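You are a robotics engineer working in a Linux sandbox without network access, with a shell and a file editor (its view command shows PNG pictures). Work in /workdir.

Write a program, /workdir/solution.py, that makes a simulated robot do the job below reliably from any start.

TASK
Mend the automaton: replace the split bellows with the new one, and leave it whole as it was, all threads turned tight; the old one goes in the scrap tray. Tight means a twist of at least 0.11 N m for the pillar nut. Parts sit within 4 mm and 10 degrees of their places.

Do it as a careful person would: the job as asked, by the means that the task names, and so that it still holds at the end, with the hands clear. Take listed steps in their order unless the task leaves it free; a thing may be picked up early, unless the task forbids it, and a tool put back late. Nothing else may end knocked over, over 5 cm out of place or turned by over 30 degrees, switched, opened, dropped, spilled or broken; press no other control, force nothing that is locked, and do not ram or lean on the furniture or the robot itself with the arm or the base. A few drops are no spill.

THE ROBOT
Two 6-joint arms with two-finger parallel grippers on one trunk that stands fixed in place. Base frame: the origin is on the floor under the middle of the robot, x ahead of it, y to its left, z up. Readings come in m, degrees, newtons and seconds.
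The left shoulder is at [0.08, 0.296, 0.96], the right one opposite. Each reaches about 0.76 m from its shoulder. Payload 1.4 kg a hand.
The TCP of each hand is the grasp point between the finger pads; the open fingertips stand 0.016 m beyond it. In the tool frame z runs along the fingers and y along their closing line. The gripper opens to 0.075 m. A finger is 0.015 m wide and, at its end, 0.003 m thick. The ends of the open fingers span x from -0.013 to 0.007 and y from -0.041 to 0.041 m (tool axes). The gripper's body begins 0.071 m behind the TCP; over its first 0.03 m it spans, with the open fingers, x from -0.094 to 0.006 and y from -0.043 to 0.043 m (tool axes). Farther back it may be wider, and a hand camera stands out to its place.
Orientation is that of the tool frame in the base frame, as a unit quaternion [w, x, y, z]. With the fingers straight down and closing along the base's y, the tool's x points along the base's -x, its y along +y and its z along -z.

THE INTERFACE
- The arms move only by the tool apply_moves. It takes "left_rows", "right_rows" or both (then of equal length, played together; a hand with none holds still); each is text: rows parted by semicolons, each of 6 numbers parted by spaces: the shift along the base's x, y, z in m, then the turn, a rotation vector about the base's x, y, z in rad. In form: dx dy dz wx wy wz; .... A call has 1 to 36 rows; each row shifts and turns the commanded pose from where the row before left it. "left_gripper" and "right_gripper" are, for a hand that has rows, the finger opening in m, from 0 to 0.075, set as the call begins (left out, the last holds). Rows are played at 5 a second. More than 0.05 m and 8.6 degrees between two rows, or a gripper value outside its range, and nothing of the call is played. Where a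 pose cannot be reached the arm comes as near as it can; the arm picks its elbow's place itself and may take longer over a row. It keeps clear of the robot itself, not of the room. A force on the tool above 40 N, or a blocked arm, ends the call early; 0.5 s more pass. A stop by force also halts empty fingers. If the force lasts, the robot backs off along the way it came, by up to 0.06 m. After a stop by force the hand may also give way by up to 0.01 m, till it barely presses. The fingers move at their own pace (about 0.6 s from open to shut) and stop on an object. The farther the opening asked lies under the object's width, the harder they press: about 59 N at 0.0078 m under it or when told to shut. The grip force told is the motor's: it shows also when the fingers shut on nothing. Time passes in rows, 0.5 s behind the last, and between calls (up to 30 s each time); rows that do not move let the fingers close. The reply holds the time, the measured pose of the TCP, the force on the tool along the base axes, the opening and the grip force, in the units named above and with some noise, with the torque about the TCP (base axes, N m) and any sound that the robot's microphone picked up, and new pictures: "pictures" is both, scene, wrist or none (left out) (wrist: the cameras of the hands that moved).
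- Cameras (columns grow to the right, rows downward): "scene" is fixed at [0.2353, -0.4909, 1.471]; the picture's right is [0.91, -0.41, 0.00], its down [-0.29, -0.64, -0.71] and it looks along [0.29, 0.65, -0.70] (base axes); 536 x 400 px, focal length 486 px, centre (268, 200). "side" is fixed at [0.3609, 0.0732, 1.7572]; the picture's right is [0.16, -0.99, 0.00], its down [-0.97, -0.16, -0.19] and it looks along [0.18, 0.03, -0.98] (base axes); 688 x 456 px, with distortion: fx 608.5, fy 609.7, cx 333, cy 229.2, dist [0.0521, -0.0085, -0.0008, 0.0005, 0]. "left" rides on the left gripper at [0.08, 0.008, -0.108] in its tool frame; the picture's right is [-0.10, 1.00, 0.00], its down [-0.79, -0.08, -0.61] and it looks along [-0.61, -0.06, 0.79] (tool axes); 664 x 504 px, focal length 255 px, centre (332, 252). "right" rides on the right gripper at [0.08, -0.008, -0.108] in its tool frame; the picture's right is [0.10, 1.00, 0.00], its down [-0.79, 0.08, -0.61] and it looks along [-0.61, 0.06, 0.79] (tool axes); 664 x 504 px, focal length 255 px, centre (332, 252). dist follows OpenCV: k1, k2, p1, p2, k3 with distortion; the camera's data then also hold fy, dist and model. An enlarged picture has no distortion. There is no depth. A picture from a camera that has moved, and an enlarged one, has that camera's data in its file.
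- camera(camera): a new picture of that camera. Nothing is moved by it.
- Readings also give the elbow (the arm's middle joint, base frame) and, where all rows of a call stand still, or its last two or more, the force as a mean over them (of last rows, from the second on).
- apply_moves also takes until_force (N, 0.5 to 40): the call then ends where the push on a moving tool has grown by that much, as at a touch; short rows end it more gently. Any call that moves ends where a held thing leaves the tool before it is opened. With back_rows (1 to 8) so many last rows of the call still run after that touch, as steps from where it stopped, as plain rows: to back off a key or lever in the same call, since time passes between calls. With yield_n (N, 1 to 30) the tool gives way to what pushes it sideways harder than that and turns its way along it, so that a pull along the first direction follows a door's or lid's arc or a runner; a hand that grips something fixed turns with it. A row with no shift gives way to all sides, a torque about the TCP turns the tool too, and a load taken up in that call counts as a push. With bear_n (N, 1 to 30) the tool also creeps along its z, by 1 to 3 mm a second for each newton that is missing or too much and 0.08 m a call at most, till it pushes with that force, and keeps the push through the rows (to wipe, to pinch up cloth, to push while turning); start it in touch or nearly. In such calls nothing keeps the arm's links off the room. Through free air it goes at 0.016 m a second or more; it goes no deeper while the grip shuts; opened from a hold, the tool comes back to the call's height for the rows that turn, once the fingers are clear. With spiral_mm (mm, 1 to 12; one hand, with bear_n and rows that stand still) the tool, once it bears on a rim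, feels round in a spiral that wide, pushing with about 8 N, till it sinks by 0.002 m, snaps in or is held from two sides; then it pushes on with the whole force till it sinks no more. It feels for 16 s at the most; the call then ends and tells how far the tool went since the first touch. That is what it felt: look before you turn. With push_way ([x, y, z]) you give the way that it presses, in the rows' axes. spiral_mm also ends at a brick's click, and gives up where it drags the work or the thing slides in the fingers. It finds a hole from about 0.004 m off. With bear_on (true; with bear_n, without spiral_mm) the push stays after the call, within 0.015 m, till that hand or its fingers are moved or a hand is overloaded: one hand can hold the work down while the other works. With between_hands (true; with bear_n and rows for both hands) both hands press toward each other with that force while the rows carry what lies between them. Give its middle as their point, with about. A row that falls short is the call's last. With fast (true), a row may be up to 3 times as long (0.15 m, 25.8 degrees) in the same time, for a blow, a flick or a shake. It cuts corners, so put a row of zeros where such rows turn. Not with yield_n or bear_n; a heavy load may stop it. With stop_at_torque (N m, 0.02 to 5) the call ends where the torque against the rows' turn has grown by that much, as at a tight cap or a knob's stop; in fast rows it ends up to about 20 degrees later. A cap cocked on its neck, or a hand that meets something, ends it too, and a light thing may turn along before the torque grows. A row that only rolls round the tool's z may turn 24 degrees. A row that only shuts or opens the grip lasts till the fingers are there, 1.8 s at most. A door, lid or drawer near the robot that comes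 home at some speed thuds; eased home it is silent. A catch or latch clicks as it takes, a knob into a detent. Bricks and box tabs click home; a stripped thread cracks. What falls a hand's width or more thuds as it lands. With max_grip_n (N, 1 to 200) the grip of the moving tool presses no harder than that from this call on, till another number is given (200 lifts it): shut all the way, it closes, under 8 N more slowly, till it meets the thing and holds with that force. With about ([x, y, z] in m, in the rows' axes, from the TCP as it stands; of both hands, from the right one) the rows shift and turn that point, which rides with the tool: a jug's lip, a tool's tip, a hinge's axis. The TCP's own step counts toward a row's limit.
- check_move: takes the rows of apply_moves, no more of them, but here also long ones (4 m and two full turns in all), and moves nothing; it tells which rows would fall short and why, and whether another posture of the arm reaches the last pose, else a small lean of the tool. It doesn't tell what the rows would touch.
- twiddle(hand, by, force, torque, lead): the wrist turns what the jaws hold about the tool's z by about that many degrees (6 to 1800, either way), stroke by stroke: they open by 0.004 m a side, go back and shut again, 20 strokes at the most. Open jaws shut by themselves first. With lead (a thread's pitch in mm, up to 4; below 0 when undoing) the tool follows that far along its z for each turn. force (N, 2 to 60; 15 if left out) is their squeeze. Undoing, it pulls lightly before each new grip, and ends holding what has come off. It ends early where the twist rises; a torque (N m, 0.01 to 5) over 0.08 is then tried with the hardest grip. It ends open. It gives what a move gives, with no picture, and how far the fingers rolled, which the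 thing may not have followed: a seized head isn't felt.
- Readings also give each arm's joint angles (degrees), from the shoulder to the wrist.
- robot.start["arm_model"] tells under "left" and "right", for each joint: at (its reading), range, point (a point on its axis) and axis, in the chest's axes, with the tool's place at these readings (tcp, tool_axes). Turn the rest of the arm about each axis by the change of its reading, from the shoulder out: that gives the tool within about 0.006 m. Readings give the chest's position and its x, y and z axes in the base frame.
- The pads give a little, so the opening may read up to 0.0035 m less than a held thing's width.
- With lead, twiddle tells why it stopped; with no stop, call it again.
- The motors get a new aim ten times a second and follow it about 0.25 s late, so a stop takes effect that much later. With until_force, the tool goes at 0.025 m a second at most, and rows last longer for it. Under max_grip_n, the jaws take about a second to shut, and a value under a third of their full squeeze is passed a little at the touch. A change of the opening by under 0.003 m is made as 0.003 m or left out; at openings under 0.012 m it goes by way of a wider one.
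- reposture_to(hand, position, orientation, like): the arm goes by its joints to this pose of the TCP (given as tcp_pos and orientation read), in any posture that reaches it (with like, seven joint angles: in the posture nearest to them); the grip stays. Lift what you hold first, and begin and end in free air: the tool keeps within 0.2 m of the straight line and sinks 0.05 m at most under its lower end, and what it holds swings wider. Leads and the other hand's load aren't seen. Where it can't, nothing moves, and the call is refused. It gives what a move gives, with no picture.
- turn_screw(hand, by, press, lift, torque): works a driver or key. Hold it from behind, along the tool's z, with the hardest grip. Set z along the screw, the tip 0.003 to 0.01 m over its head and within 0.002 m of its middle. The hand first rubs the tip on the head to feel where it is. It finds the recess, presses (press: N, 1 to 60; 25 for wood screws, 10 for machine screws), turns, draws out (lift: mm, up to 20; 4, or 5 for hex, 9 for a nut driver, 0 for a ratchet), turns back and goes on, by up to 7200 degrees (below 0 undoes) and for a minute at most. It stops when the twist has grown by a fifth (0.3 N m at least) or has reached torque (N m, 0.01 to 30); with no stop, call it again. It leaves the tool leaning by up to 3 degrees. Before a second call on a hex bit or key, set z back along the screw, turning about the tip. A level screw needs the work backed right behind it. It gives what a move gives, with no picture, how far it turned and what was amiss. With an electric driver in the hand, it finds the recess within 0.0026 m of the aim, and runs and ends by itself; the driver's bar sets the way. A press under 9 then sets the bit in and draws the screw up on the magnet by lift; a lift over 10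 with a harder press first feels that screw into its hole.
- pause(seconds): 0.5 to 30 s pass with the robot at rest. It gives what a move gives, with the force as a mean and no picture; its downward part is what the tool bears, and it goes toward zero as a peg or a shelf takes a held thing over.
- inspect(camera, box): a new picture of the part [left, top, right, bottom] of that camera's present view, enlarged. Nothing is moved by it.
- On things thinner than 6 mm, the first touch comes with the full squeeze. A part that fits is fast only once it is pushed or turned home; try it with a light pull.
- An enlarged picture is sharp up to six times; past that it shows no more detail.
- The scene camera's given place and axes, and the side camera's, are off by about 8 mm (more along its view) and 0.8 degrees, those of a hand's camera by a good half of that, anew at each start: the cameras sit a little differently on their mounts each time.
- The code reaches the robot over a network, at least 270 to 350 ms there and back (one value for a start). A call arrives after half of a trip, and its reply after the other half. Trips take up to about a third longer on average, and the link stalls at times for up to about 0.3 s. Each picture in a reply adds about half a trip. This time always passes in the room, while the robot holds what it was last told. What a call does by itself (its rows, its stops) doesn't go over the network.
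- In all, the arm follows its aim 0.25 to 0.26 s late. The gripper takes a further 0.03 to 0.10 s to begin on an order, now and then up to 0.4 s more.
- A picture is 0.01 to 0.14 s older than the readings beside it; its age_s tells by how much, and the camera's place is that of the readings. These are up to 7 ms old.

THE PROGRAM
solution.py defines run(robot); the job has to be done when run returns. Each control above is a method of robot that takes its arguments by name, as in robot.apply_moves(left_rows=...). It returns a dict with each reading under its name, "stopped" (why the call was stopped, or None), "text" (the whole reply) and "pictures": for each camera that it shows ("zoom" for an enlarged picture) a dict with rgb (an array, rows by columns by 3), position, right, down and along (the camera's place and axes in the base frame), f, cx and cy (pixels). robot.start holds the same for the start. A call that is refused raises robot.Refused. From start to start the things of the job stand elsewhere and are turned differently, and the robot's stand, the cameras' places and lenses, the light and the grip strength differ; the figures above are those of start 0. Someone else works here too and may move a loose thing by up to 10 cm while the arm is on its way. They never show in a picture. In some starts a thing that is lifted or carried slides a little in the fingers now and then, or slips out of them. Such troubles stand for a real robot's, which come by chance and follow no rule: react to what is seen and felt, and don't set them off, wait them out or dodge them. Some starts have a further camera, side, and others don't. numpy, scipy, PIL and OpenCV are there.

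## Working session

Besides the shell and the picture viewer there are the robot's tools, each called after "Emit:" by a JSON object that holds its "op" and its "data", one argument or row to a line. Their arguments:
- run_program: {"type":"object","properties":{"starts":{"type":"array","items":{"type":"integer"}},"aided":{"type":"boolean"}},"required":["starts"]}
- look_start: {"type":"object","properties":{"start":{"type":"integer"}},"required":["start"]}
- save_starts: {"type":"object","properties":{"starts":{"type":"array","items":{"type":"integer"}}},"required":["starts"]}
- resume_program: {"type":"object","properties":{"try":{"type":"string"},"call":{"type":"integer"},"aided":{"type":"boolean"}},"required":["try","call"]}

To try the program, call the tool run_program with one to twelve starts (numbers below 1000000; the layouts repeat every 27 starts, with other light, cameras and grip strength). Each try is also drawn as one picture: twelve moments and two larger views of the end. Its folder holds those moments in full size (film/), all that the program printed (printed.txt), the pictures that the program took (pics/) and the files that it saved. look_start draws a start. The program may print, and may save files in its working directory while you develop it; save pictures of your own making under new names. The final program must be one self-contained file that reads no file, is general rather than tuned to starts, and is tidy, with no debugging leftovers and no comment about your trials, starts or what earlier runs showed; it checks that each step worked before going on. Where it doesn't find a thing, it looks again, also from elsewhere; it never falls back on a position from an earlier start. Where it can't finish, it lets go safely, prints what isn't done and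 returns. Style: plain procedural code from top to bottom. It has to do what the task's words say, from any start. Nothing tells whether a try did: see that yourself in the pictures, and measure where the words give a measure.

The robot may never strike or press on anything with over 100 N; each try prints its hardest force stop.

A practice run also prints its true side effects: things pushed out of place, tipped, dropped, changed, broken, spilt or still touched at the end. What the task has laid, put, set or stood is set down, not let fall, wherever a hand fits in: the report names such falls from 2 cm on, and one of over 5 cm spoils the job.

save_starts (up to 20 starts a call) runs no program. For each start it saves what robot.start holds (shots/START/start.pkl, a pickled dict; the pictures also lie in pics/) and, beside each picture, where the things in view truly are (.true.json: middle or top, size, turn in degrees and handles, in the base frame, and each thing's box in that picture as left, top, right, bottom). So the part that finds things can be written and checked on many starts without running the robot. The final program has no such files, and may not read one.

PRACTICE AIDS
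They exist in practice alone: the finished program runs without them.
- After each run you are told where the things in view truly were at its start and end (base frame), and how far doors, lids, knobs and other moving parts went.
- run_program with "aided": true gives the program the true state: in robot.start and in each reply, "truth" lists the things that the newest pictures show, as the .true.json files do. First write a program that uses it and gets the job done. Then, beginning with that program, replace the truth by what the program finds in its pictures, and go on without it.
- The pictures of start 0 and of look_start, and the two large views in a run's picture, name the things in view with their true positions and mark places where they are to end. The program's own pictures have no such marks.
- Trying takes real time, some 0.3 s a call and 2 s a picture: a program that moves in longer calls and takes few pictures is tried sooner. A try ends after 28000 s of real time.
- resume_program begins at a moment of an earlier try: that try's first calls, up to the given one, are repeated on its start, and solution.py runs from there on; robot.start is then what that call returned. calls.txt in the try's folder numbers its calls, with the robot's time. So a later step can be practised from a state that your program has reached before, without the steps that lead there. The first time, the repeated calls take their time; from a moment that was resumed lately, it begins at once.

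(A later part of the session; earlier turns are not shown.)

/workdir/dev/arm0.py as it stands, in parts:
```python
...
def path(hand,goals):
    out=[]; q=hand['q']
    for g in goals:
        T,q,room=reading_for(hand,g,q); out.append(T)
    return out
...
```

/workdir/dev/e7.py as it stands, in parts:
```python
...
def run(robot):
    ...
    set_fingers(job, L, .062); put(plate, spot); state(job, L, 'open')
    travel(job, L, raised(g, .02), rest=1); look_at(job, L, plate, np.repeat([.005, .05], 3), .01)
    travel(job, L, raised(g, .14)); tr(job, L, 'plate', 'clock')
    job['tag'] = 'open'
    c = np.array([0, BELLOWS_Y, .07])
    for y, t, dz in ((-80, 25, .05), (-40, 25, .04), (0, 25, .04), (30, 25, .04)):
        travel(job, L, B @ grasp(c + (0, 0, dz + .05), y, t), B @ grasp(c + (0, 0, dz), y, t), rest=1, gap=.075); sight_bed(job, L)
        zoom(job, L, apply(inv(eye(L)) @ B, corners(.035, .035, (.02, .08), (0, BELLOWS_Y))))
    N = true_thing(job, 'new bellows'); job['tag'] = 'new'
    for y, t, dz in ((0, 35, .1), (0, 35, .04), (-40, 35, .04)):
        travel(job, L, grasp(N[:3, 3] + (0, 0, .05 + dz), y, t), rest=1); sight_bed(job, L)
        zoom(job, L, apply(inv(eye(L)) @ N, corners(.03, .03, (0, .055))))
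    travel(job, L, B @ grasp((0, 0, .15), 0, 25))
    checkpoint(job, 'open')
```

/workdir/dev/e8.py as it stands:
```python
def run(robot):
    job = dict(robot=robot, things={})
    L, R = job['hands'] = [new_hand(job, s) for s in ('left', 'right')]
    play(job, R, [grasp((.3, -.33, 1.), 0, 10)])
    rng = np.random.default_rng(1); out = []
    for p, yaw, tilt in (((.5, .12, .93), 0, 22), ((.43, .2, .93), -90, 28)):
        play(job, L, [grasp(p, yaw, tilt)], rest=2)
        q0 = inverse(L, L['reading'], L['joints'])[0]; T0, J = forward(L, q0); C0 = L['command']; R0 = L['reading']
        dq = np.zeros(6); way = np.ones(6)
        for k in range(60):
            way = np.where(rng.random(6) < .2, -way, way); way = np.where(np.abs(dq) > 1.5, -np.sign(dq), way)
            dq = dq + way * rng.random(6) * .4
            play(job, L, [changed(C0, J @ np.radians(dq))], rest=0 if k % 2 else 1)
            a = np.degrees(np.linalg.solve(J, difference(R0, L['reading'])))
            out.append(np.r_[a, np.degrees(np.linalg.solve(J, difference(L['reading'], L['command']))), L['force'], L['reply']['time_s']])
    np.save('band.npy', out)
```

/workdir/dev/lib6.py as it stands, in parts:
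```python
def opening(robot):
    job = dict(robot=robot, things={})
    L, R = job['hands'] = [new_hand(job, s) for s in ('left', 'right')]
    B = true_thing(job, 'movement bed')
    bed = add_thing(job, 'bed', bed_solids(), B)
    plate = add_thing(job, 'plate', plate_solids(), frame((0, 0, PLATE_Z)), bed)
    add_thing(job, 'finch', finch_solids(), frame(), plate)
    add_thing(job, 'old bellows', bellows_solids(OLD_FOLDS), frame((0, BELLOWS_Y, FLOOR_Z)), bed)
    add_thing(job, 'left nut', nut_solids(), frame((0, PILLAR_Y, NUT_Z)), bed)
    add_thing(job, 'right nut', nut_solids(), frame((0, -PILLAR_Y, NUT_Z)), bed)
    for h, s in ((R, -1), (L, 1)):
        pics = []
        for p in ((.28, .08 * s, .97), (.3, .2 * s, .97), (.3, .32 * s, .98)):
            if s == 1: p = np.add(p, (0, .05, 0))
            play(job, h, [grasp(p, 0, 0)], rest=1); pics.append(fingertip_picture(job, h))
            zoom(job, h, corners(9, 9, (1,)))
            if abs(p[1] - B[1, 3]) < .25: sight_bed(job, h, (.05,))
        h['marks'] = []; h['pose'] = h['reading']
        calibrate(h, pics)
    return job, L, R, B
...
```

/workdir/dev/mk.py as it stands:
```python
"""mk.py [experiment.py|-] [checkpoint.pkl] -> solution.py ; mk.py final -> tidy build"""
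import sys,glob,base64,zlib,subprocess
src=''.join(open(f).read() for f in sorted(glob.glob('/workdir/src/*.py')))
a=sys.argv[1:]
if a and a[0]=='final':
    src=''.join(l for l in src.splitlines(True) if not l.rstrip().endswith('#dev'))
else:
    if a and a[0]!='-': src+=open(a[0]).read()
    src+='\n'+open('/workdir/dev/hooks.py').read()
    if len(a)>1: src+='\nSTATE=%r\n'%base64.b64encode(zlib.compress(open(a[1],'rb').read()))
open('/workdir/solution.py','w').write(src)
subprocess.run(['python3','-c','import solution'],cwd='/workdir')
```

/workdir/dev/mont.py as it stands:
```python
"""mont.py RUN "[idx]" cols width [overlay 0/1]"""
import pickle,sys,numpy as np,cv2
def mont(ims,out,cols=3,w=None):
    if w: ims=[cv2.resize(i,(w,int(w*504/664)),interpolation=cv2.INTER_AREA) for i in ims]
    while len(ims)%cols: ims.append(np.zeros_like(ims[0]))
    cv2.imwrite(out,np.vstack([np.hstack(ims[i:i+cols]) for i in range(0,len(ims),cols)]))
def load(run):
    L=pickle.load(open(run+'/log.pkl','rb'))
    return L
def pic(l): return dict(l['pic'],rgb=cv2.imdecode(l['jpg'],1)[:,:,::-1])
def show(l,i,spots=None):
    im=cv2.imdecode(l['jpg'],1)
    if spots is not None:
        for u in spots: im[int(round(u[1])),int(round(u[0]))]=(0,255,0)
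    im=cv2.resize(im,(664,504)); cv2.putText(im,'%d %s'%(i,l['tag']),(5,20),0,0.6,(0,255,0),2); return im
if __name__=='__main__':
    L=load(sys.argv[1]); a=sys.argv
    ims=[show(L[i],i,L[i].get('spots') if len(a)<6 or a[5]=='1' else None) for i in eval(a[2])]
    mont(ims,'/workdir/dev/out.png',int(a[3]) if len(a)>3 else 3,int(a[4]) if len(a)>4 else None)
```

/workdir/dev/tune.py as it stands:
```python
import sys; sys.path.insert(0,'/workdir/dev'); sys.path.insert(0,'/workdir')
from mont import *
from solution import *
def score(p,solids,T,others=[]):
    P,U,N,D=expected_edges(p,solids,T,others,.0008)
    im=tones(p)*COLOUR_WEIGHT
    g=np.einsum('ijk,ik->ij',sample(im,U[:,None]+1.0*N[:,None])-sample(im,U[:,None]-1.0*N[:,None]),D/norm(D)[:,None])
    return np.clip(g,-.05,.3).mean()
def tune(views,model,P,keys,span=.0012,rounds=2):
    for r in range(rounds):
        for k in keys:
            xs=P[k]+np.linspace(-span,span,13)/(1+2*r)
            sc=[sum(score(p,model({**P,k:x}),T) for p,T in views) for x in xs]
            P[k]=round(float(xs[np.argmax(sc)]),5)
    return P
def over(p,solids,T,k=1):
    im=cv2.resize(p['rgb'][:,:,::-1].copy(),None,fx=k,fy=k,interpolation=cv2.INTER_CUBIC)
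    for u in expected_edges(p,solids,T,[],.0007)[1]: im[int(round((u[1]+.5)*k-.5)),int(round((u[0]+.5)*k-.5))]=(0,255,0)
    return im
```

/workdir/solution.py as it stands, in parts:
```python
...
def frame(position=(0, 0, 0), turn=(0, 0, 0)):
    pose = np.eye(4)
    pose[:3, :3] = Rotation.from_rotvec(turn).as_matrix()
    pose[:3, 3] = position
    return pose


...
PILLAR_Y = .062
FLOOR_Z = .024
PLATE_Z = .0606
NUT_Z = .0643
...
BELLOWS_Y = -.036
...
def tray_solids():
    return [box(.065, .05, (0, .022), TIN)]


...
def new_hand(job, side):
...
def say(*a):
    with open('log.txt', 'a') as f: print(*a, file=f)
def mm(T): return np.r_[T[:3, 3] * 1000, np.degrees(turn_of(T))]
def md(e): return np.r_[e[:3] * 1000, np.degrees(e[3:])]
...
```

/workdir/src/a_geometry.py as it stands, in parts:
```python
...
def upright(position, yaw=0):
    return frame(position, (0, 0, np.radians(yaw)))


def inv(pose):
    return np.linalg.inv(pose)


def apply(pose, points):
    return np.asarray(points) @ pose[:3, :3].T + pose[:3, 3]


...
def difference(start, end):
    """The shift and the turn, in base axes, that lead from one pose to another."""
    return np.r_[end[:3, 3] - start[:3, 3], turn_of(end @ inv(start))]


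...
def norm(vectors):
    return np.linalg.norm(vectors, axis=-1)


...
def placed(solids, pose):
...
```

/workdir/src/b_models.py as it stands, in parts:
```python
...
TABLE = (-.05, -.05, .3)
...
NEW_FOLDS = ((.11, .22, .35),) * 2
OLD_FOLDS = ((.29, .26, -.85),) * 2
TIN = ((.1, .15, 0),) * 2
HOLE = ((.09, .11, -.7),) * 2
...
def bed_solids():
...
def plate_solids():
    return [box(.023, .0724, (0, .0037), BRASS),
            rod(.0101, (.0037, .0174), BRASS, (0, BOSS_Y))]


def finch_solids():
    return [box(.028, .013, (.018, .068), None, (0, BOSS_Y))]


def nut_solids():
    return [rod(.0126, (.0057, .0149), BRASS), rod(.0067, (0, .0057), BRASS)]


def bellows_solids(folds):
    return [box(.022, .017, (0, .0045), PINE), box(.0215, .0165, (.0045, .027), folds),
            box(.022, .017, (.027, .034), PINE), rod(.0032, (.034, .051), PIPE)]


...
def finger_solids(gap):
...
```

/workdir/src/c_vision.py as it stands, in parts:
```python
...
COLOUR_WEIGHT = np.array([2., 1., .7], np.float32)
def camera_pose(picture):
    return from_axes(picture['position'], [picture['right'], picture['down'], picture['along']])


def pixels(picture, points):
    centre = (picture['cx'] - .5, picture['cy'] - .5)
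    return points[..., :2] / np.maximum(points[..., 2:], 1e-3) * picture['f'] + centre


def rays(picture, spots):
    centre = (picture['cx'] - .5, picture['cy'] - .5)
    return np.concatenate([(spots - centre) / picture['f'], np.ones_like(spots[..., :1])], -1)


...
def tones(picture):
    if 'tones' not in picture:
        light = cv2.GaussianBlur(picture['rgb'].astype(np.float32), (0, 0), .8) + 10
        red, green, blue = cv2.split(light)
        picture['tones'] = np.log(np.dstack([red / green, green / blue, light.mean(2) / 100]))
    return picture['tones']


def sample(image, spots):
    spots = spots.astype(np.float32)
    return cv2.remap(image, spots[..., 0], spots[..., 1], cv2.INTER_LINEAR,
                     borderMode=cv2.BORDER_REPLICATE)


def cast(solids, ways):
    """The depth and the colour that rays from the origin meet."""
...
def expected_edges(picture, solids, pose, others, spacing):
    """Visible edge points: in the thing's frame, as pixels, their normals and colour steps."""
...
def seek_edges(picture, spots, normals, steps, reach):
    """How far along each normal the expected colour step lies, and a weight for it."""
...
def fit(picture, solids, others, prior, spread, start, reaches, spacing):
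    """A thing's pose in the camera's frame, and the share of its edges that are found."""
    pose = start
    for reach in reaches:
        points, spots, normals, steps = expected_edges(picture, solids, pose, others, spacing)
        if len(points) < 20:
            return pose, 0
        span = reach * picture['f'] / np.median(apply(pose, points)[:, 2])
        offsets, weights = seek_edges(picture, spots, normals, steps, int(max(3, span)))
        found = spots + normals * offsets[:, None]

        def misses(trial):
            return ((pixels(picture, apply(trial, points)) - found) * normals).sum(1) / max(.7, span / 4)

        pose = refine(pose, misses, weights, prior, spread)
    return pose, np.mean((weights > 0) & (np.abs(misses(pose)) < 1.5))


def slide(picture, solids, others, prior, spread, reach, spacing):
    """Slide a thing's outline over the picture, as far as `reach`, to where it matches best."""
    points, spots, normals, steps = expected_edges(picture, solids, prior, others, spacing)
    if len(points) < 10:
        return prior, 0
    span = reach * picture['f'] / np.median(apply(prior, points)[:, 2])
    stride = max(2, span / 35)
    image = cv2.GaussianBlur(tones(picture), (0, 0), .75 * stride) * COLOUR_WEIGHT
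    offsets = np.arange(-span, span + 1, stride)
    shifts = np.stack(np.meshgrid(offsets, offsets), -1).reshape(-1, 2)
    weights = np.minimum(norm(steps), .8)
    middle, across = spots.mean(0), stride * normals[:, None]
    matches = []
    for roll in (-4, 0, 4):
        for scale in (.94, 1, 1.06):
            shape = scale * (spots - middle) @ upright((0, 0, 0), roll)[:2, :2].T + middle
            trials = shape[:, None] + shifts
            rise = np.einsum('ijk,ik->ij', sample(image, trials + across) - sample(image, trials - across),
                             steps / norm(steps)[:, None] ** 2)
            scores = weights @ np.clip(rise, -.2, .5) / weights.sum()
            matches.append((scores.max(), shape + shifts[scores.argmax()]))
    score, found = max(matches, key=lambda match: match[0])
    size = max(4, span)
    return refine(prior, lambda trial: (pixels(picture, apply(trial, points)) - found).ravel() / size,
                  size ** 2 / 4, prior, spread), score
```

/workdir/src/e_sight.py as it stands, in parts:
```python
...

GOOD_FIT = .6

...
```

View /workdir/dev/out.png

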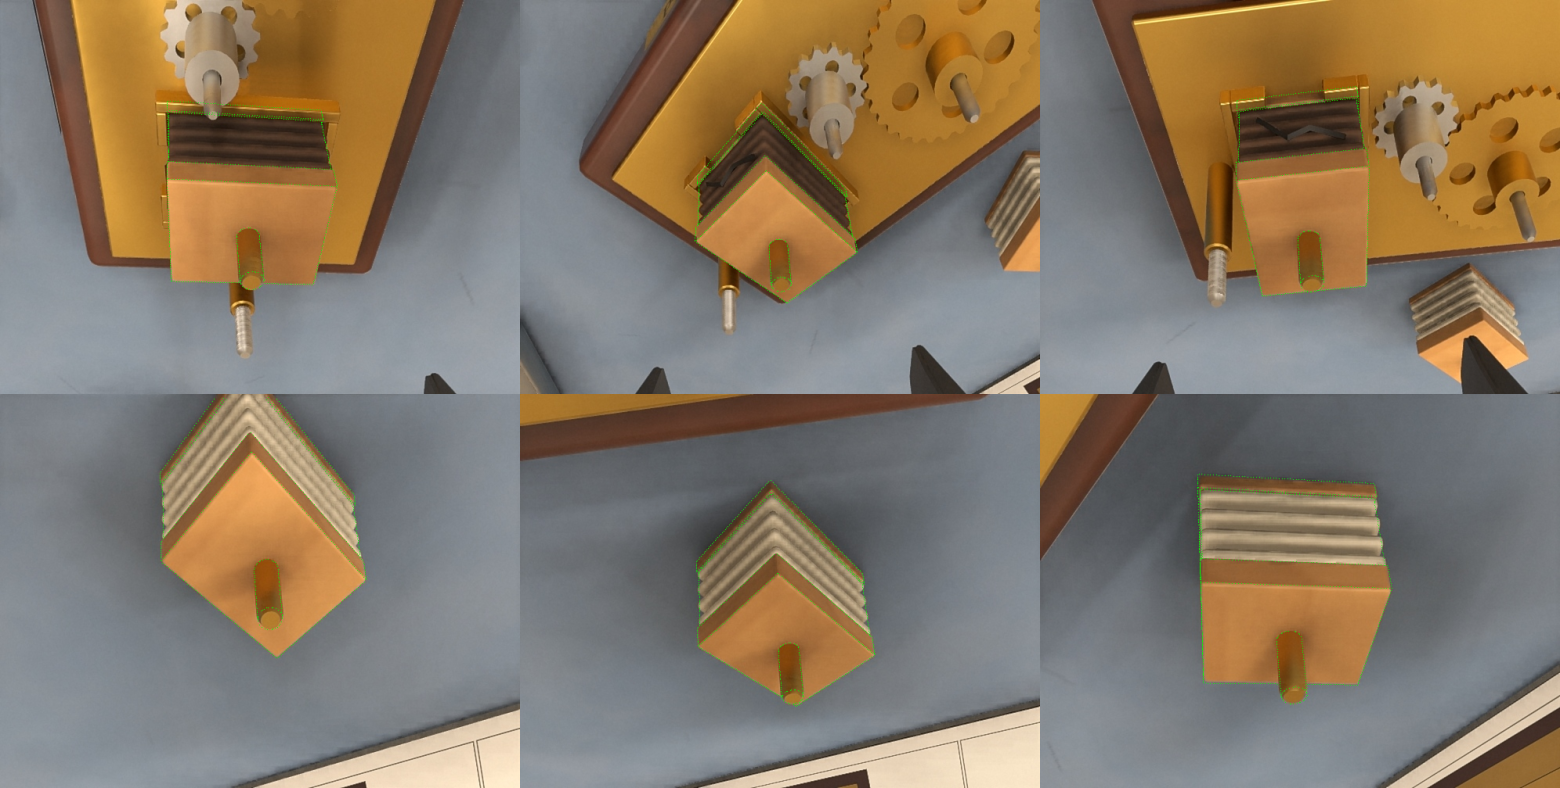

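```bash
cd /workdir && cat > dev/q.py <<'E'
import sys; sys.path.insert(0,'dev')
from tune import *
SOL=dict(bed=bed_solids(),plate=plate_solids(),finch=finch_solids(),nut=nut_solids())
def sol(n): return bellows_solids(OLD_FOLDS if 'old' in n else NEW_FOLDS) if 'bellows' in n else SOL[n.split()[-1]]
def setup(l,name):
    E=l['true']@inv(l['mount']); th=l['things']
    def rides(n): return n==name or (n in th and th[n][1] and rides(th[n][1]))
    S=[b for n in th if rides(n) for b in placed(sol(n),inv(th[name][0])@th[n][0])]
    O=[b for n in th if not rides(n) for b in placed(sol(n),inv(E)@th[n][0])]+placed(finger_solids(l['gap']),l['mount'])
    return E,S,O
def quals(p,S,O,T,sp):
    P,U,N,D=expected_edges(p,S,T,O,sp)
    if len(P)<20: return [0]*4+[len(P)]
    px=p['f']/np.median(apply(T,P)[:,2])
    off,w=seek_edges(p,U,N,D,int(max(3,.0006*px)))
    c=np.minimum(norm(D),.8)
    return [np.mean((w>0)&(abs(off)<1.05))]+[np.average((w>0)&(abs(off)<max(1.05,t*px)),weights=c**k) for t,k in ((.0003,1),(.0003,2),(.0005,2))]+[len(P)]
rng=np.random.default_rng(0); out={}
def case(key,p,S,O,T,sp):
    for wrong in (0,1):
        a=rng.random()*6.28; pr=T@upright((.012*np.cos(a),.012*np.sin(a),0)) if wrong else T
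        F,q=fit(p,S,O,pr,np.repeat([.005,.1],3),pr,np.array([2.2,1.4,.7,.4])*max(sp,.001),sp)
        if wrong and norm(difference(F,T)[:3])<.003: continue
        out.setdefault((key,wrong),[]).append(quals(p,S,O,F,sp))
for run in ('009_start0','009_start3','009_start8','012_start0','011_start0'):
    L=load('runs/'+run)
    for i,l in enumerate(L):
        if l.get('quality',0)>.6 and (i%2 or l['thing']!='bed') and 'things' in l:
            E,S,O=setup(l,l['thing']); case(l['thing'],pic(l),S,O,l['pose'],.0022 if l['thing']=='bed' else .0015)
L=load('runs/012_start0')
for i in [23,25,27,32,34,36]*2:
    l=L[i]; p=pic(l)
    if i<30: E,S,O=setup(l,'old bellows'); W=l['things']['old bellows'][0]
    else: E=l['true']@inv(l['mount']); W=upright((.635,.175,.74),129+90); S=sol('new bellows'); O=[]
    pr=inv(E)@W; T,q=fit(p,S,O,pr,np.repeat([.01,.1],3),pr,np.array([2.2,1.4,.7,.4])*.001,.00075); case('bellows',p,S,O,T,.00075)
for k,v in sorted(out.items()): print(k,len(v),'min',np.min(v,0),'med',np.median(v,0),'max',np.max(v,0))
E
time python3 dev/q.py
```

```text
('bed', 0) 47 min [  0.51   0.56   0.59   0.73 158.  ] med [  0.64   0.68   0.71   0.81 476.  ] max [  0.83   0.87   0.89   0.94 897.  ]
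('bed', 1) 46 min [  0.01   0.01   0.01   0.01 214.  ] med [  0.25   0.29   0.31   0.31 492.5 ] max [  0.53   0.57   0.59   0.71 861.  ]
('bellows', 0) 12 min [  0.64   0.73   0.77   0.86 530.  ] med [  0.67   0.78   0.81   0.93 731.  ] max [  0.71   0.82   0.85   0.95 789.  ]
('bellows', 1) 12 min [  0.05   0.04   0.03   0.03 476.  ] med [  0.13   0.1    0.1    0.1  719.  ] max [  0.28   0.31   0.32   0.35 797.  ]
('plate', 0) 9 min [  0.57   0.8    0.81   0.83 149.  ] med [  0.64   0.85   0.92   0.94 172.  ] max [  0.77   0.87   0.93   0.96 196.  ]
('plate', 1) 9 min [  0.1    0.16   0.14   0.18 139.  ] med [  0.22   0.29   0.32   0.36 192.  ] max [  0.54   0.68   0.73   0.74 257.  ]
real	0m14.762s
user	0m20.422s
sys	0m0.310s
```

```bash
cd /workdir && python3 - <<'E'
s=open('src/c_vision.py').read()
s=s.replace("""        span = reach * picture['f'] / np.median(apply(pose, points)[:, 2])
        offsets, weights = seek_edges(picture, spots, normals, steps, int(max(3, span)))
""","""        scale = picture['f'] / np.median(apply(pose, points)[:, 2])
        span = reach * scale
        offsets, weights = seek_edges(picture, spots, normals, steps, int(max(3, span)))
""")
s=s.replace("""    return pose, np.mean((weights > 0) & (np.abs(misses(pose)) < 1.5))
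""","""    close = np.abs(misses(pose)) * max(.7, span / 4) < max(1.05, .0005 * scale)
    return pose, np.average((weights > 0) & close, weights=np.minimum(norm(steps), .8) ** 2)
""")
s=s.replace('''def slide(picture, solids, others, prior, spread, reach, spacing):''','''def match(image, trials, across, steps):
    """How well each column of trial places shows the expected colour steps."""
    rise = np.einsum('ijk,ik->ij', sample(image, trials + across) - sample(image, trials - across),
                     steps / norm(steps)[:, None] ** 2)
    return np.average(np.clip(rise, -.2, .5), axis=0, weights=np.minimum(norm(steps), .8))


def slide(picture, solids, others, prior, spread, reach, spacing):''')
s=s.replace("""    weights = np.minimum(norm(steps), .8)
    middle, across = spots.mean(0), stride * normals[:, None]
""","""    middle = spots.mean(0)
""")
s=s.replace("""            trials = shape[:, None] + shifts
            rise = np.einsum('ijk,ik->ij', sample(image, trials + across) - sample(image, trials - across),
                             steps / norm(steps)[:, None] ** 2)
            scores = weights @ np.clip(rise, -.2, .5) / weights.sum()
""","""            scores = match(image, shape[:, None] + shifts, stride * normals[:, None], steps)
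""")
s=s.replace("key=lambda match: match[0])","key=lambda pair: pair[0])")
s=s.rstrip('\n')+'''


def comb(picture, view, solids, others, centre, reach, yaws, spacing):
    """The poses on the table round a place at which a thing's outline matches best."""
    image = cv2.GaussianBlur(tones(picture), (0, 0), 1.5) * COLOUR_WEIGHT
    tiles = np.arange(-round(reach / .1), round(reach / .1) + 1) * .1
    shifts = np.array([(x, y, 0) for x in np.arange(-.05, .05, .003) for y in np.arange(-.05, .05, .003)])
    matches = []
    for tile in [np.add(centre, (x, y, 0)) for x in tiles for y in tiles]:
        for yaw in yaws:
            pose = inv(view) @ upright(tile, yaw)
            points, _, normals, steps = expected_edges(picture, solids, pose, others, spacing)
            if len(points) > 20:
                trials = pixels(picture, apply(pose, points)[:, None] + shifts @ view[:3, :3])
                scores = match(image, trials, 2 * normals[:, None], steps) * min(1, len(points) / 50)
                matches.append((scores.max(), upright(tile + shifts[scores.argmax()], yaw)))
    best = []
    for score, pose in sorted(matches, key=lambda pair: -pair[0]):
        if len(best) < 3 and all(norm(pose[:3, 3] - other[:3, 3]) > .02 for other in best):
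            best.append(pose)
            say('   comb %.2f' % score, mm(pose)[[0, 1, 5]])  #dev
    return best


'''
open('src/c_vision.py','w').write(s)
s=open('src/e_sight.py').read()
s=s.replace("GOOD_FIT = .6","GOOD_FIT = .7")
open('src/e_sight.py','w').write(s)
E
python3 dev/mk.py dev/e8.py; cat > dev/t_comb.py <<'E'
import sys,json,time; sys.path.insert(0,'dev')
from tune import *
import solution
OUT=[]
solution.say=lambda *a: OUT.append(a[0][-4:])
def tp(T,n):
    t=[t for t in T if t['name']==n and 'centre' in t]
    return upright(np.r_[t[0]['centre'][:2],.74],t[0]['yaw']+90) if t else None
whole=bed_solids()+placed(plate_solids()+finch_solids(),frame((0,0,PLATE_Z)))+placed(bellows_solids(OLD_FOLDS),frame((0,BELLOWS_Y,FLOOR_Z)))+[b for y in(-1,1) for b in placed(nut_solids(),frame((0,y*PILLAR_Y,NUT_Z)))]
for s in range(20):
    d=pickle.load(open(f'shots/{s}/start.pkl','rb')); T=sum([json.load(open(f))['things'] for f in __import__('glob').glob(f'shots/{s}/pics/*.true.json')],[])
    B,N,TR=tp(T,'movement bed'),tp(T,'new bellows'),tp(T,'scrap tray')
    for side in ('left','right'):
        p=dict(d['pictures'][side]); V=camera_pose(p); job=dict(robot=type('r',(),dict(start=d))); h=new_hand(job,side); F=placed(finger_solids(.075),h['mount'])
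        OUT.clear(); t0=time.time(); c=comb(p,V,whole,F,(.48,.0,.74),.2,range(-30,31,6),.008); t1=time.time()-t0
        st,sc=slide(p,whole,F,inv(V)@c[0],np.repeat([.02,.1],3),.015,.004)
        P,q=fit(p,whole,F,inv(V)@c[0],np.repeat([.02,.1],3),st,np.array([2.2,1.4,.7,.4])*.0022,.0022)
        line='%2d %s bed %s err %s q %.2f (%.0fs)'%(s,side[0],OUT[:2],md(difference(B,c[0]))[[0,1,5]].round(),q,t1)
        if q>.7:
            V=B@inv(P); O=F+placed(whole,P)
            if side=='left':
                OUT.clear(); t0=time.time(); c=comb(p,V,bellows_solids(NEW_FOLDS),O,B[:3,3]+(0,.05,0),.2,range(0,180,15),.004)
                line+=' | new %s %s (%.0fs)'%(OUT[:],md(difference(N,c[0]))[[0,1,5]].round(),time.time()-t0)
            else:
                OUT.clear(); c=comb(p,V,tray_solids(),O,B[:3,3]+(0,-.25,0),.2,range(0,180,6),.006)
                line+=' | tray %s %s'%(OUT[:],md(difference(TR,c[0]))[[0,1,5]].round())
        print(line,flush=True)
E
time python3 dev/t_comb.py
```

```text
 0 l bed ['0.30', '0.20'] err [-25.  13.  -6.] q 0.71 (6s) | new ['0.36', '0.29', '0.28'] [-10.   3. 171.] (3s)
 0 r bed ['0.37', '0.17'] err [ 9. -6. -6.] q 0.67 (6s)
 1 l bed ['0.42', '0.24'] err [ -4. -15.   0.] q 0.79 (7s) | new ['0.27', '0.24', '0.23'] [-193.  244.  -63.] (4s)
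 1 r bed ['0.39', '0.17'] err [18. 19.  0.] q 0.71 (6s) | tray ['0.46', '0.41', '0.41'] [ 181. -242.  116.]
 2 l bed ['0.42', '0.16'] err [-16.  -9.   0.] q 0.82 (6s) | new ['0.35', '0.27', '0.27'] [ 3.  2. -3.] (4s)
 2 r bed ['0.43', '0.21'] err [-4. -3.  0.] q 0.76 (6s) | tray ['0.43', '0.41', '0.39'] [124. -10. 152.]
 3 l bed ['0.45', '0.24'] err [ -7. -18.   0.] q 0.79 (6s) | new ['0.45', '0.29', '0.28'] [ 3.  1. -5.] (4s)
 3 r bed ['0.35', '0.18'] err [18. -3.  0.] q 0.78 (6s) | tray ['0.42', '0.41', '0.38'] [279. -95.  23.]
 4 l bed ['0.46', '0.26'] err [ 9. -9.  0.] q 0.83 (6s) | new ['0.39', '0.28', '0.28'] [  2.   2. 174.] (3s)
 4 r bed ['0.21', '0.18'] err [21.  9. -6.] q 0.73 (6s) | tray ['0.48', '0.43', '0.42'] [105. -93. 154.]
 5 l bed ['0.42', '0.19'] err [ 16. -13.   0.] q 0.89 (6s) | new ['0.47', '0.29', '0.23'] [ -1.   0. 179.] (4s)
 5 r bed ['0.42', '0.22'] err [-5. -7.  0.] q 0.77 (6s) | tray ['0.44', '0.43', '0.39'] [ 1. -5. 89.]
 6 l bed ['0.39', '0.17'] err [-19.   5.   0.] q 0.76 (6s) | new ['0.34', '0.32', '0.27'] [   6.    4. -176.] (4s)
 6 r bed ['0.35', '0.19'] err [18. 14.  0.] q 0.86 (6s) | tray ['0.42', '0.40', '0.39'] [-22. 272.  64.]
 7 l bed ['0.43', '0.18'] err [-19.  -4.   0.] q 0.86 (6s) | new ['0.29', '0.28', '0.24'] [ 124. -322.    7.] (3s)
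 7 r bed ['0.42', '0.18'] err [ 9.  2. -6.] q 0.68 (5s)
 8 l bed ['0.38', '0.15'] err [30. -7.  6.] q 0.88 (6s) | new ['0.33', '0.29', '0.22'] [0. 3. 5.] (4s)
 8 r bed ['0.40', '0.19'] err [-1.  5. -6.] q 0.78 (6s) | tray ['0.41', '0.40', '0.36'] [-87. 282.  60.]
 9 l bed ['0.40', '0.23'] err [24. -3.  0.] q 0.77 (6s) | new ['0.38', '0.31', '0.30'] [  0.   3. 175.] (4s)
 9 r bed ['0.39', '0.20'] err [-0. 16. -6.] q 0.73 (6s) | tray ['0.48', '0.44', '0.43'] [ 218. -176.  132.]
10 l bed ['0.42', '0.17'] err [-10.  -1.  -6.] q 0.78 (6s) | new ['0.42', '0.29', '0.28'] [-4.  2. 14.] (4s)
10 r bed ['0.39', '0.19'] err [-10.  -1.   0.] q 0.76 (6s) | tray ['0.40', '0.40', '0.39'] [-21. 240.  59.]
11 l bed ['0.33', '0.17'] err [  3. -22.   6.] q 0.77 (6s) | new ['0.33', '0.29', '0.27'] [-205.  -85.  132.] (3s)
11 r bed ['0.37', '0.20'] err [ -0. -10. -12.] q 0.77 (5s) | tray ['0.41', '0.38', '0.35'] [ 79. 194.  19.]
12 l bed ['0.42', '0.22'] err [-19.  20.  -6.] q 0.81 (5s) | new ['0.43', '0.31', '0.30'] [  -7.    2. -167.] (3s)
12 r bed ['0.41', '0.24'] err [15. 20.  0.] q 0.63 (5s)
13 l bed ['0.45', '0.18'] err [-4. -4.  0.] q 0.86 (5s) | new ['0.39', '0.23', '0.23'] [ 2.  0. 10.] (3s)
13 r bed ['0.42', '0.17'] err [ 9. 14.  0.] q 0.68 (4s)
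14 l bed ['0.37', '0.23'] err [-22.  -1.  -6.] q 0.70 (5s)
14 r bed ['0.35', '0.24'] err [-16. -22.   0.] q 0.67 (5s)
15 l bed ['0.43', '0.17'] err [ 3. -9.  0.] q 0.77 (5s) | new ['0.36', '0.34', '0.22'] [-158.  -69.  -98.] (3s)
15 r bed ['0.44', '0.22'] err [-4. -9.  0.] q 0.76 (5s) | tray ['0.41', '0.36', '0.33'] [ 18. 229.  57.]
16 l bed ['0.36', '0.27'] err [-2. -6.  0.] q 0.84 (5s) | new ['0.38', '0.37', '0.36'] [-94. 122. -42.] (3s)
16 r bed ['0.34', '0.22'] err [  4. -12.   0.] q 0.75 (5s) | tray ['0.48', '0.41', '0.37'] [ 331. -146. -177.]
17 l bed ['0.43', '0.18'] err [16. -7.  6.] q 0.78 (5s) | new ['0.37', '0.29', '0.29'] [-2.  1.  2.] (3s)
17 r bed ['0.38', '0.17'] err [ -8. -10.   0.] q 0.69 (5s)
18 l bed ['0.43', '0.24'] err [-11.   3.   0.] q 0.64 (5s)
18 r bed ['0.38', '0.23'] err [-17.  -6.   0.] q 0.78 (4s) | tray ['0.43', '0.43', '0.43'] [ 43. 307. -17.]
19 l bed ['0.26', '0.19'] err [16. -6.  6.] q 0.74 (5s) | new ['0.32', '0.21', '0.19'] [   1.    1. -158.] (3s)
19 r bed ['0.32', '0.20'] err [16. 28. -6.] q 0.72 (5s) | tray ['0.47', '0.46', '0.41'] [ 337. -149.  176.]
real	5m58.275s
user	6m10.523s
sys	0m11.213s
```

```bash
cd /workdir && cat > dev/t_col.py <<'E'
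import sys,json,glob; sys.path.insert(0,'dev')
from tune import *
ims=[]
for s in range(20):
    d=pickle.load(open(f'shots/{s}/start.pkl','rb')); line='%2d'%s
    for side,n in (('left','new bellows'),('right','scrap tray')):
        p=dict(d['pictures'][side]); t=tones(p)
        T=json.load(open(glob.glob(f'shots/{s}/pics/*{side}.true.json')[0]))['things']
        sub=t[::4,::4].reshape(-1,3); blue=sub[sub[:,0]<np.percentile(sub[:,0],30)]; tab=np.median(blue,0)
        line+=' %s tab %s'%(side[0],tab)
        b=[x['box'] for x in T if x['name']==n and 'box' in x]
        if b and n=='scrap tray':
            l,u,r,w=b[0]; c=t[(3*u+w)//4:(u+3*w)//4,(3*l+r)//4:(l+3*r)//4].reshape(-1,3)-tab
            line+=' tray-tab %s %s'%(np.percentile(c,20,0),np.percentile(c,80,0))
        if s%2==0 and s<12: ims.append(p['rgb'][:,:,::-1])
    print(line)
mont(ims,'dev/out.png',4,440)
E
python3 dev/t_col.py
```

```text
 0 l tab [-0.04 -0.04  0.37] r tab [-0.05 -0.03  0.34] tray-tab [ 0.13  0.14 -0.95] [ 0.16  0.2  -0.14]
 1 l tab [-0.03 -0.02  0.1 ] r tab [-0.09 -0.05  0.02] tray-tab [ 0.14  0.18 -0.11] [0.16 0.21 0.1 ]
 2 l tab [-0.06 -0.04  0.23] r tab [-0.04 -0.02  0.1 ] tray-tab [ 0.14  0.19 -0.12] [0.16 0.22 0.09]
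 3 l tab [-0.11 -0.03  0.19] r tab [-0.01  0.    0.2 ] tray-tab [ 0.13  0.18 -0.07] [0.16 0.21 0.22]
 4 l tab [-0.08 -0.04  0.11] r tab [-0.04 -0.01  0.02] tray-tab [ 0.13  0.13 -1.01] [ 0.17  0.19 -0.85]
 5 l tab [-0.13 -0.14  0.28] r tab [-0.09 -0.11  0.23] tray-tab [ 0.14  0.17 -0.72] [ 0.15  0.2  -0.01]
 6 l tab [-0.04 -0.05  0.3 ] r tab [-0.05 -0.04  0.03] tray-tab [ 0.13  0.14 -0.85] [ 0.16  0.21 -0.02]
 7 l tab [-0.05 -0.07  0.24] r tab [-0.09 -0.08  0.11] tray-tab [ 0.13  0.16 -0.8 ] [0.15 0.2  0.08]
 8 l tab [-0.05 -0.06  0.3 ] r tab [-0.07 -0.07  0.16] tray-tab [ 0.15  0.18 -0.8 ] [ 0.17  0.22 -0.09]
 9 l tab [-0.09 -0.06  0.23] r tab [ 0.02 -0.03  0.22] tray-tab [ 0.13  0.16 -0.79] [0.15 0.2  0.22]
10 l tab [-0.08 -0.1   0.33] r tab [-0.03 -0.07  0.33] tray-tab [ 0.14  0.16 -0.81] [ 0.16  0.2  -0.06]
11 l tab [-0.08 -0.07  0.28] r tab [-0.09 -0.06  0.25] tray-tab [ 0.13  0.17 -0.11] [0.14 0.2  0.13]
12 l tab [-0.05 -0.07  0.1 ] r tab [-0.06 -0.08  0.16] tray-tab [ 0.14  0.19 -0.19] [ 0.16  0.21 -0.07]
13 l tab [-0.05 -0.07  0.19] r tab [-0.07 -0.07  0.28] tray-tab [ 0.14  0.19 -0.08] [0.15 0.21 0.09]
14 l tab [-0.06 -0.06  0.24] r tab [-0.06 -0.05  0.18] tray-tab [ 0.15  0.17 -0.8 ] [ 0.16  0.21 -0.04]
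15 l tab [-0.1  -0.06  0.34] r tab [-0.09 -0.07  0.23] tray-tab [ 0.14  0.18 -0.12] [0.17 0.22 0.15]
16 l tab [-0.05 -0.08  0.24] r tab [-0.07 -0.05  0.09] tray-tab [ 0.13  0.18 -0.09] [0.15 0.2  0.11]
17 l tab [-0.06 -0.06  0.26] r tab [-0.03 -0.03  0.13] tray-tab [ 0.13  0.14 -0.86] [ 0.16  0.19 -0.81]
18 l tab [-0.04 -0.06  0.41] r tab [-0.07 -0.07  0.43] tray-tab [ 0.14  0.19 -0.12] [0.16 0.22 0.02]
19 l tab [-0.03 -0.04  0.21] r tab [-0.06 -0.04  0.26] tray-tab [ 0.13  0.18 -0.07] [0.15 0.2  0.16]
```

View /workdir/dev/out.png

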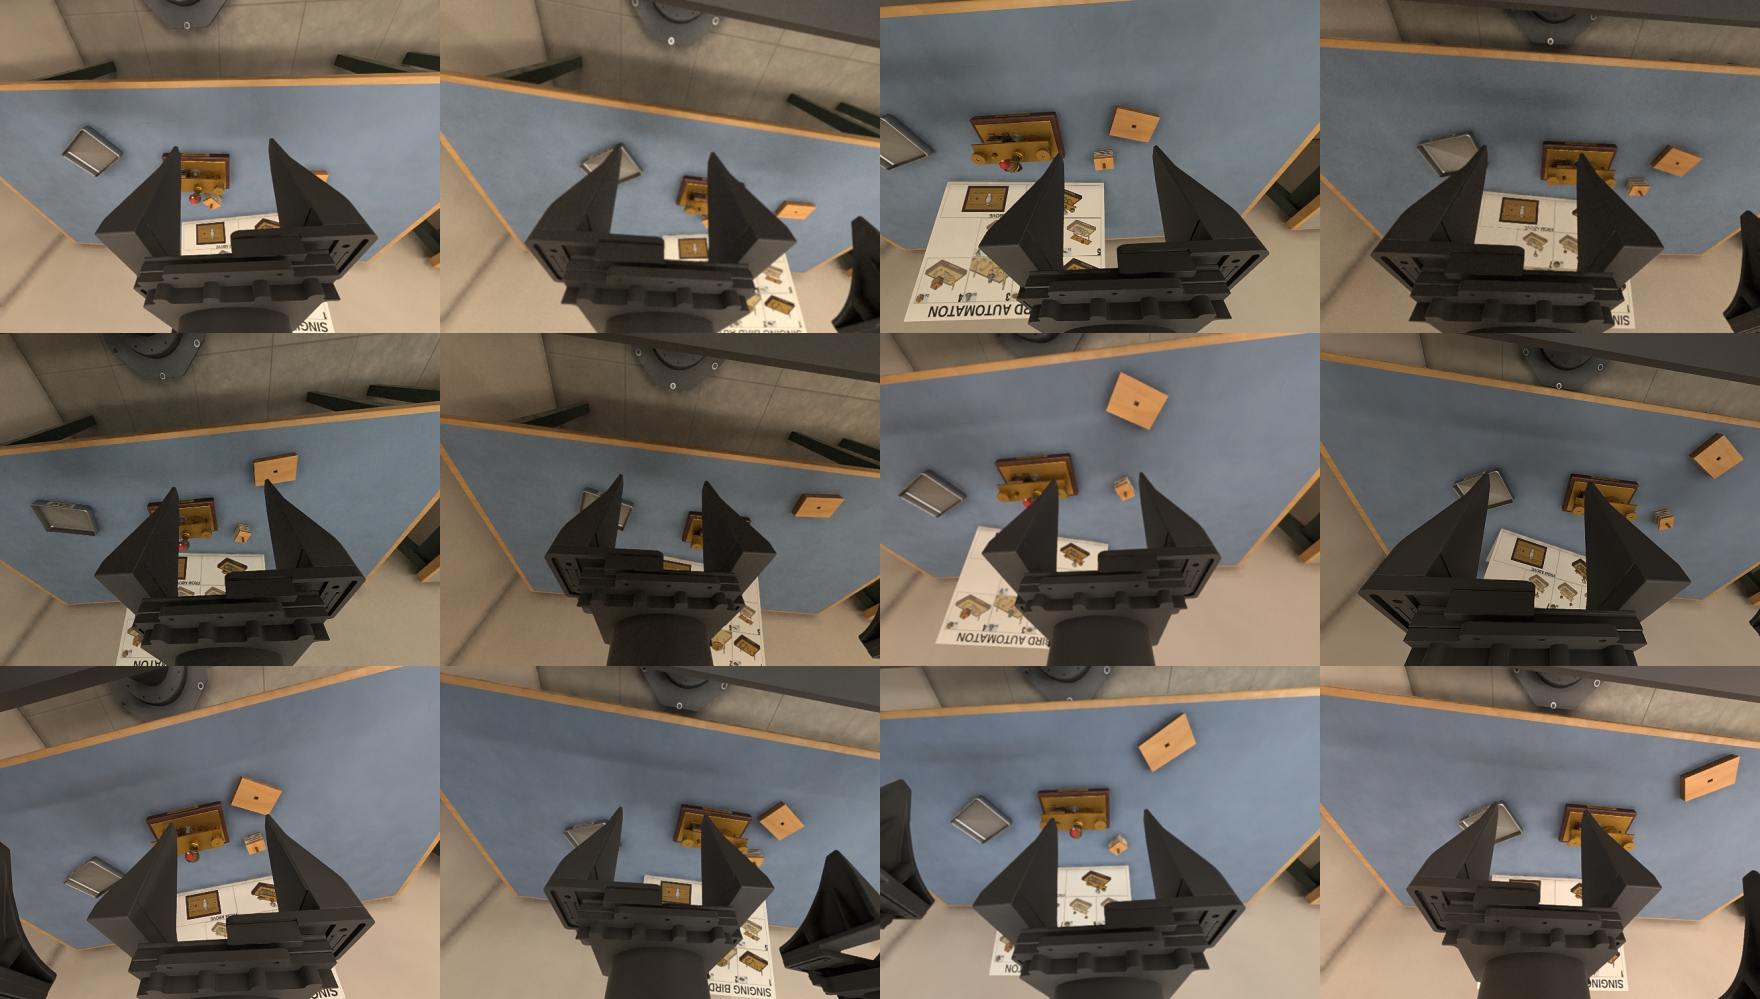

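```bash
cd /workdir && python3 - <<'E'
s=open('src/c_vision.py').read()
i=s.index('def comb(')
s=s[:i]+'''def unexplained(picture, known):
    """A wide picture's tones, balanced on the blue table and blank where known solids show."""
    image = tones(picture)
    bluest = image[image[..., 0] < np.percentile(image[..., 0], 25)]
    image = image - np.median(bluest, 0).astype(np.float32) + np.float32(TABLE)
    height, width = image.shape[:2]
    spots = np.stack(np.meshgrid(np.arange(0, width, 4), np.arange(0, height, 4)), -1) + 1.5
    hidden = cast(known, rays(picture, spots.reshape(-1, 2)))[0].reshape(spots.shape[:2]) < 9
    hidden = cv2.dilate(cv2.resize(hidden.astype(np.uint8), (width, height)), np.ones((7, 7)))
    image[hidden > 0] = np.nan
    image[[0, -1]] = image[:, [0, -1]] = np.nan
    return image


def likeness(found, expected):
    return np.exp(-np.square((found - expected) / np.float32((.12, .16, .9))).sum(-1))


def comb(picture, view, solids, others, centre, reach, yaws, spacing):
    """The poses on the table round a place at which a thing's colours match best."""
    image = unexplained(picture, others)
    tiles = np.arange(-round(reach / .1), round(reach / .1) + 1) * .1
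    shifts = np.array([(x, y, 0) for x in np.arange(-.05, .05, .004) for y in np.arange(-.05, .05, .004)])
    matches = []
    for tile in [np.add(centre, (x, y, 0)) for x in tiles for y in tiles]:
        for yaw in yaws:
            pose = inv(view) @ upright(tile, yaw)
            points, spots, normals, _ = expected_edges(picture, solids, pose, [], spacing)
            if len(points) < 15:
                continue
            trials = pixels(picture, apply(pose, points)[:, None] + shifts @ view[:3, :3])
            scores = 1
            for side in (-2.5 * normals, 2.5 * normals):
                colours = cast(placed(solids, pose), rays(picture, spots + side))[1]
                scores = scores * likeness(sample(image, trials + side[:, None]), colours[:, None])
            scores = np.nan_to_num(scores, nan=.1).mean(0)
            matches.append((scores.max(), upright(tile + shifts[scores.argmax()], yaw)))
    best = []
    for score, pose in sorted(matches, key=lambda pair: -pair[0]):
        if len(best) < 3 and score > .12 and all(norm(pose[:3, 3] - other[:3, 3]) > .03 for other in best):
            best.append(pose)
            say('   comb %.2f' % score, mm(pose)[[0, 1, 5]])  #dev
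    return best


'''
open('src/c_vision.py','w').write(s)
s=open('src/b_models.py').read()
s=s.replace("TIN = ((.1, .15, 0),) * 2","TIN = ((.1, .14, .1),) * 2")
open('src/b_models.py','w').write(s)
s=open('dev/t_comb.py').read()
s=s.replace("md(difference(N,c[0]))[[0,1,5]].round()","c and md(difference(N,c[0]))[[0,1,5]].round()").replace("md(difference(TR,c[0]))[[0,1,5]].round()","c and md(difference(TR,c[0]))[[0,1,5]].round()")
s=s.replace("for s in range(20)","for s in range(int(sys.argv[1]),20,2)").replace("if q>.7:","if q>.6:").replace("range(0,180,6)","range(0,180,10)")
open('dev/t_comb.py','w').write(s)
E
python3 dev/mk.py dev/e8.py; export OMP_NUM_THREADS=1; (python3 dev/t_comb.py 0 > /tmp/a.txt 2>&1 & python3 dev/t_comb.py 1 > /tmp/b.txt 2>&1; wait); sort -n /tmp/a.txt /tmp/b.txt | tr -d "'"
```

```text
 0 l bed [0.19] err [-24.  10.  -6.] q 0.73 (7s) | new [0.27, 0.18, 0.18] [-11.   3. 171.] (3s)
 0 r bed [0.13] err [ 4. -2.  0.] q 0.69 (7s) | tray [0.33, 0.18, 0.17] [ 0. -9. 84.]
 1 l bed [0.19] err [ -4. -14.   0.] q 0.79 (7s) | new [0.16, 0.16, 0.14] [  98.   20. -138.] (3s)
 1 r bed [0.20] err [20. 18.  0.] q 0.70 (7s) | tray [0.42, 0.29, 0.28] [ 4. -4. 88.]
 2 l bed [0.16] err [-16. -10.   0.] q 0.81 (7s) | new [0.45, 0.18, 0.17] [ 1.  0. -3.] (4s)
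 2 r bed [0.24] err [-4. -2.  0.] q 0.76 (8s) | tray [0.35, 0.23, 0.21] [  2. -10.  94.]
 3 l bed [0.22] err [ -8. -14.   0.] q 0.79 (7s) | new [0.56, 0.18, 0.13] [ 1.  1. -5.] (4s)
 3 r bed [0.18] err [20. -2.  0.] q 0.77 (8s) | tray [0.35, 0.23, 0.18] [ -3. -14.  95.]
 4 l bed [0.17] err [  8. -10.   0.] q 0.83 (8s) | new [0.48, 0.14, 0.13] [ -2.   4. 174.] (4s)
 4 r bed [0.13] err [12. 18. -6.] q 0.73 (8s) | tray [0.31, 0.26, 0.21] [ 9. -8. 96.]
 5 l bed [0.20] err [14. -8.  0.] q 0.88 (7s) | new [0.31, 0.23, 0.21] [  1.   2. 179.] (4s)
 5 r bed [0.15] err [-6. -4.  0.] q 0.77 (8s) | tray [0.38, 0.22, 0.22] [ 6. -2. 91.]
 6 l bed [0.13] err [-16.   4.  -6.] q 0.75 (8s) | new [0.38, 0.14, 0.13] [   3.    2. -176.] (4s)
 6 r bed [0.19] err [20. 12.  0.] q 0.86 (8s) | tray [0.41, 0.25, 0.24] [ 4. -6. 94.]
 7 l bed [0.22] err [-16.  -4.   0.] q 0.85 (8s) | new [0.19, 0.17, 0.16] [144. -58.  97.] (4s)
 7 r bed [0.21] err [ 8.  4. -6.] q 0.72 (8s) | tray [0.44, 0.23, 0.18] [-4.  0. 93.]
 8 l bed [0.16] err [28. -8.  6.] q 0.87 (8s) | new [0.47, 0.19, 0.17] [0. 3. 5.] (4s)
 8 r bed [0.21] err [ 0.  8. -6.] q 0.78 (9s) | tray [0.30, 0.22, 0.22] [-1. -7. 96.]
 9 l bed [0.16] err [24.  2.  0.] q 0.78 (8s) | new [0.40, 0.25, 0.21] [ -1.   2. 175.] (4s)
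 9 r bed [0.26] err [-4. 14. -6.] q 0.73 (9s) | tray [0.50, 0.26, 0.26] [ 1. -2. 88.]
10 l bed [0.20] err [-8.  0. -6.] q 0.78 (8s) | new [0.48, 0.16, 0.15] [-3.  1. -1.] (4s)
10 r bed [0.21] err [-12.   0.   0.] q 0.76 (8s) | tray [0.48, 0.33, 0.25] [ 5. -5. 89.]
11 l bed [0.22] err [  4. -24.   0.] q 0.77 (8s) | new [0.30, 0.24, 0.16] [ -6.   0. 177.] (4s)
11 r bed [0.18] err [-12.  -8.   0.] q 0.82 (9s) | tray [0.38, 0.26, 0.25] [-1.  1. 93.]
12 l bed [0.22] err [-16.  20.  -6.] q 0.81 (8s) | new [0.43, 0.16, 0.12] [ -8.   2. 178.] (4s)
12 r bed [0.13] err [20. 24.  0.] q 0.63 (9s) | tray [0.38, 0.21, 0.19] [  8. -12.  94.]
13 l bed [0.17] err [-4. -8.  0.] q 0.87 (8s) | new [0.43, 0.13, 0.12] [ -2.   1. 175.] (3s)
13 r bed [0.20] err [12. 12.  0.] q 0.67 (8s) | tray [0.42, 0.20, 0.14] [ 2. -2. 84.]
14 l bed [0.15] err [-20.  -4.  -6.] q 0.70 (8s) | new [0.38, 0.19, 0.17] [-5. -1. -7.] (4s)
14 r bed [0.19] err [ -8. -24.  -6.] q 0.66 (9s) | tray [0.40, 0.26, 0.20] [-5.  2. 88.]
15 l bed [0.19] err [  4. -10.   0.] q 0.76 (8s) | new [0.22, 0.18, 0.17] [ 3.  0. -8.] (4s)
15 r bed [0.19] err [-4. -6.  0.] q 0.77 (9s) | tray [0.49, 0.22, 0.18] [ 4. -5. 87.]
16 l bed [0.19] err [-2. -2.  0.] q 0.84 (8s) | new [0.52, 0.20, 0.20] [-0.  0.  3.] (4s)
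16 r bed [0.21] err [  6. -10.   0.] q 0.75 (8s) | tray [0.43, 0.35, 0.18] [-4. -6. 89.]
17 l bed [0.21] err [14. -8.  0.] q 0.78 (9s) | new [0.39, 0.16, 0.14] [-5.  3.  2.] (4s)
17 r bed [0.17] err [-6. -8.  0.] q 0.69 (9s) | tray [0.22, 0.21, 0.17] [  92. -122.  164.]
18 l bed [0.23] err [-10.   2.   0.] q 0.63 (9s) | new [0.41, 0.18, 0.17] [  -6.    1. -174.] (4s)
18 r bed [0.20] err [-14.  -6.   0.] q 0.78 (9s) | tray [0.52, 0.35, 0.27] [  2. -14.  93.]
19 l bed [0.15] err [18. -6.  6.] q 0.73 (8s) | new [0.32, 0.14, 0.13] [   1.    0. -173.] (4s)
19 r bed [0.17] err [18. 14.  0.] q 0.73 (9s) | tray [0.44, 0.30, 0.17] [-2. -9. 88.]
```

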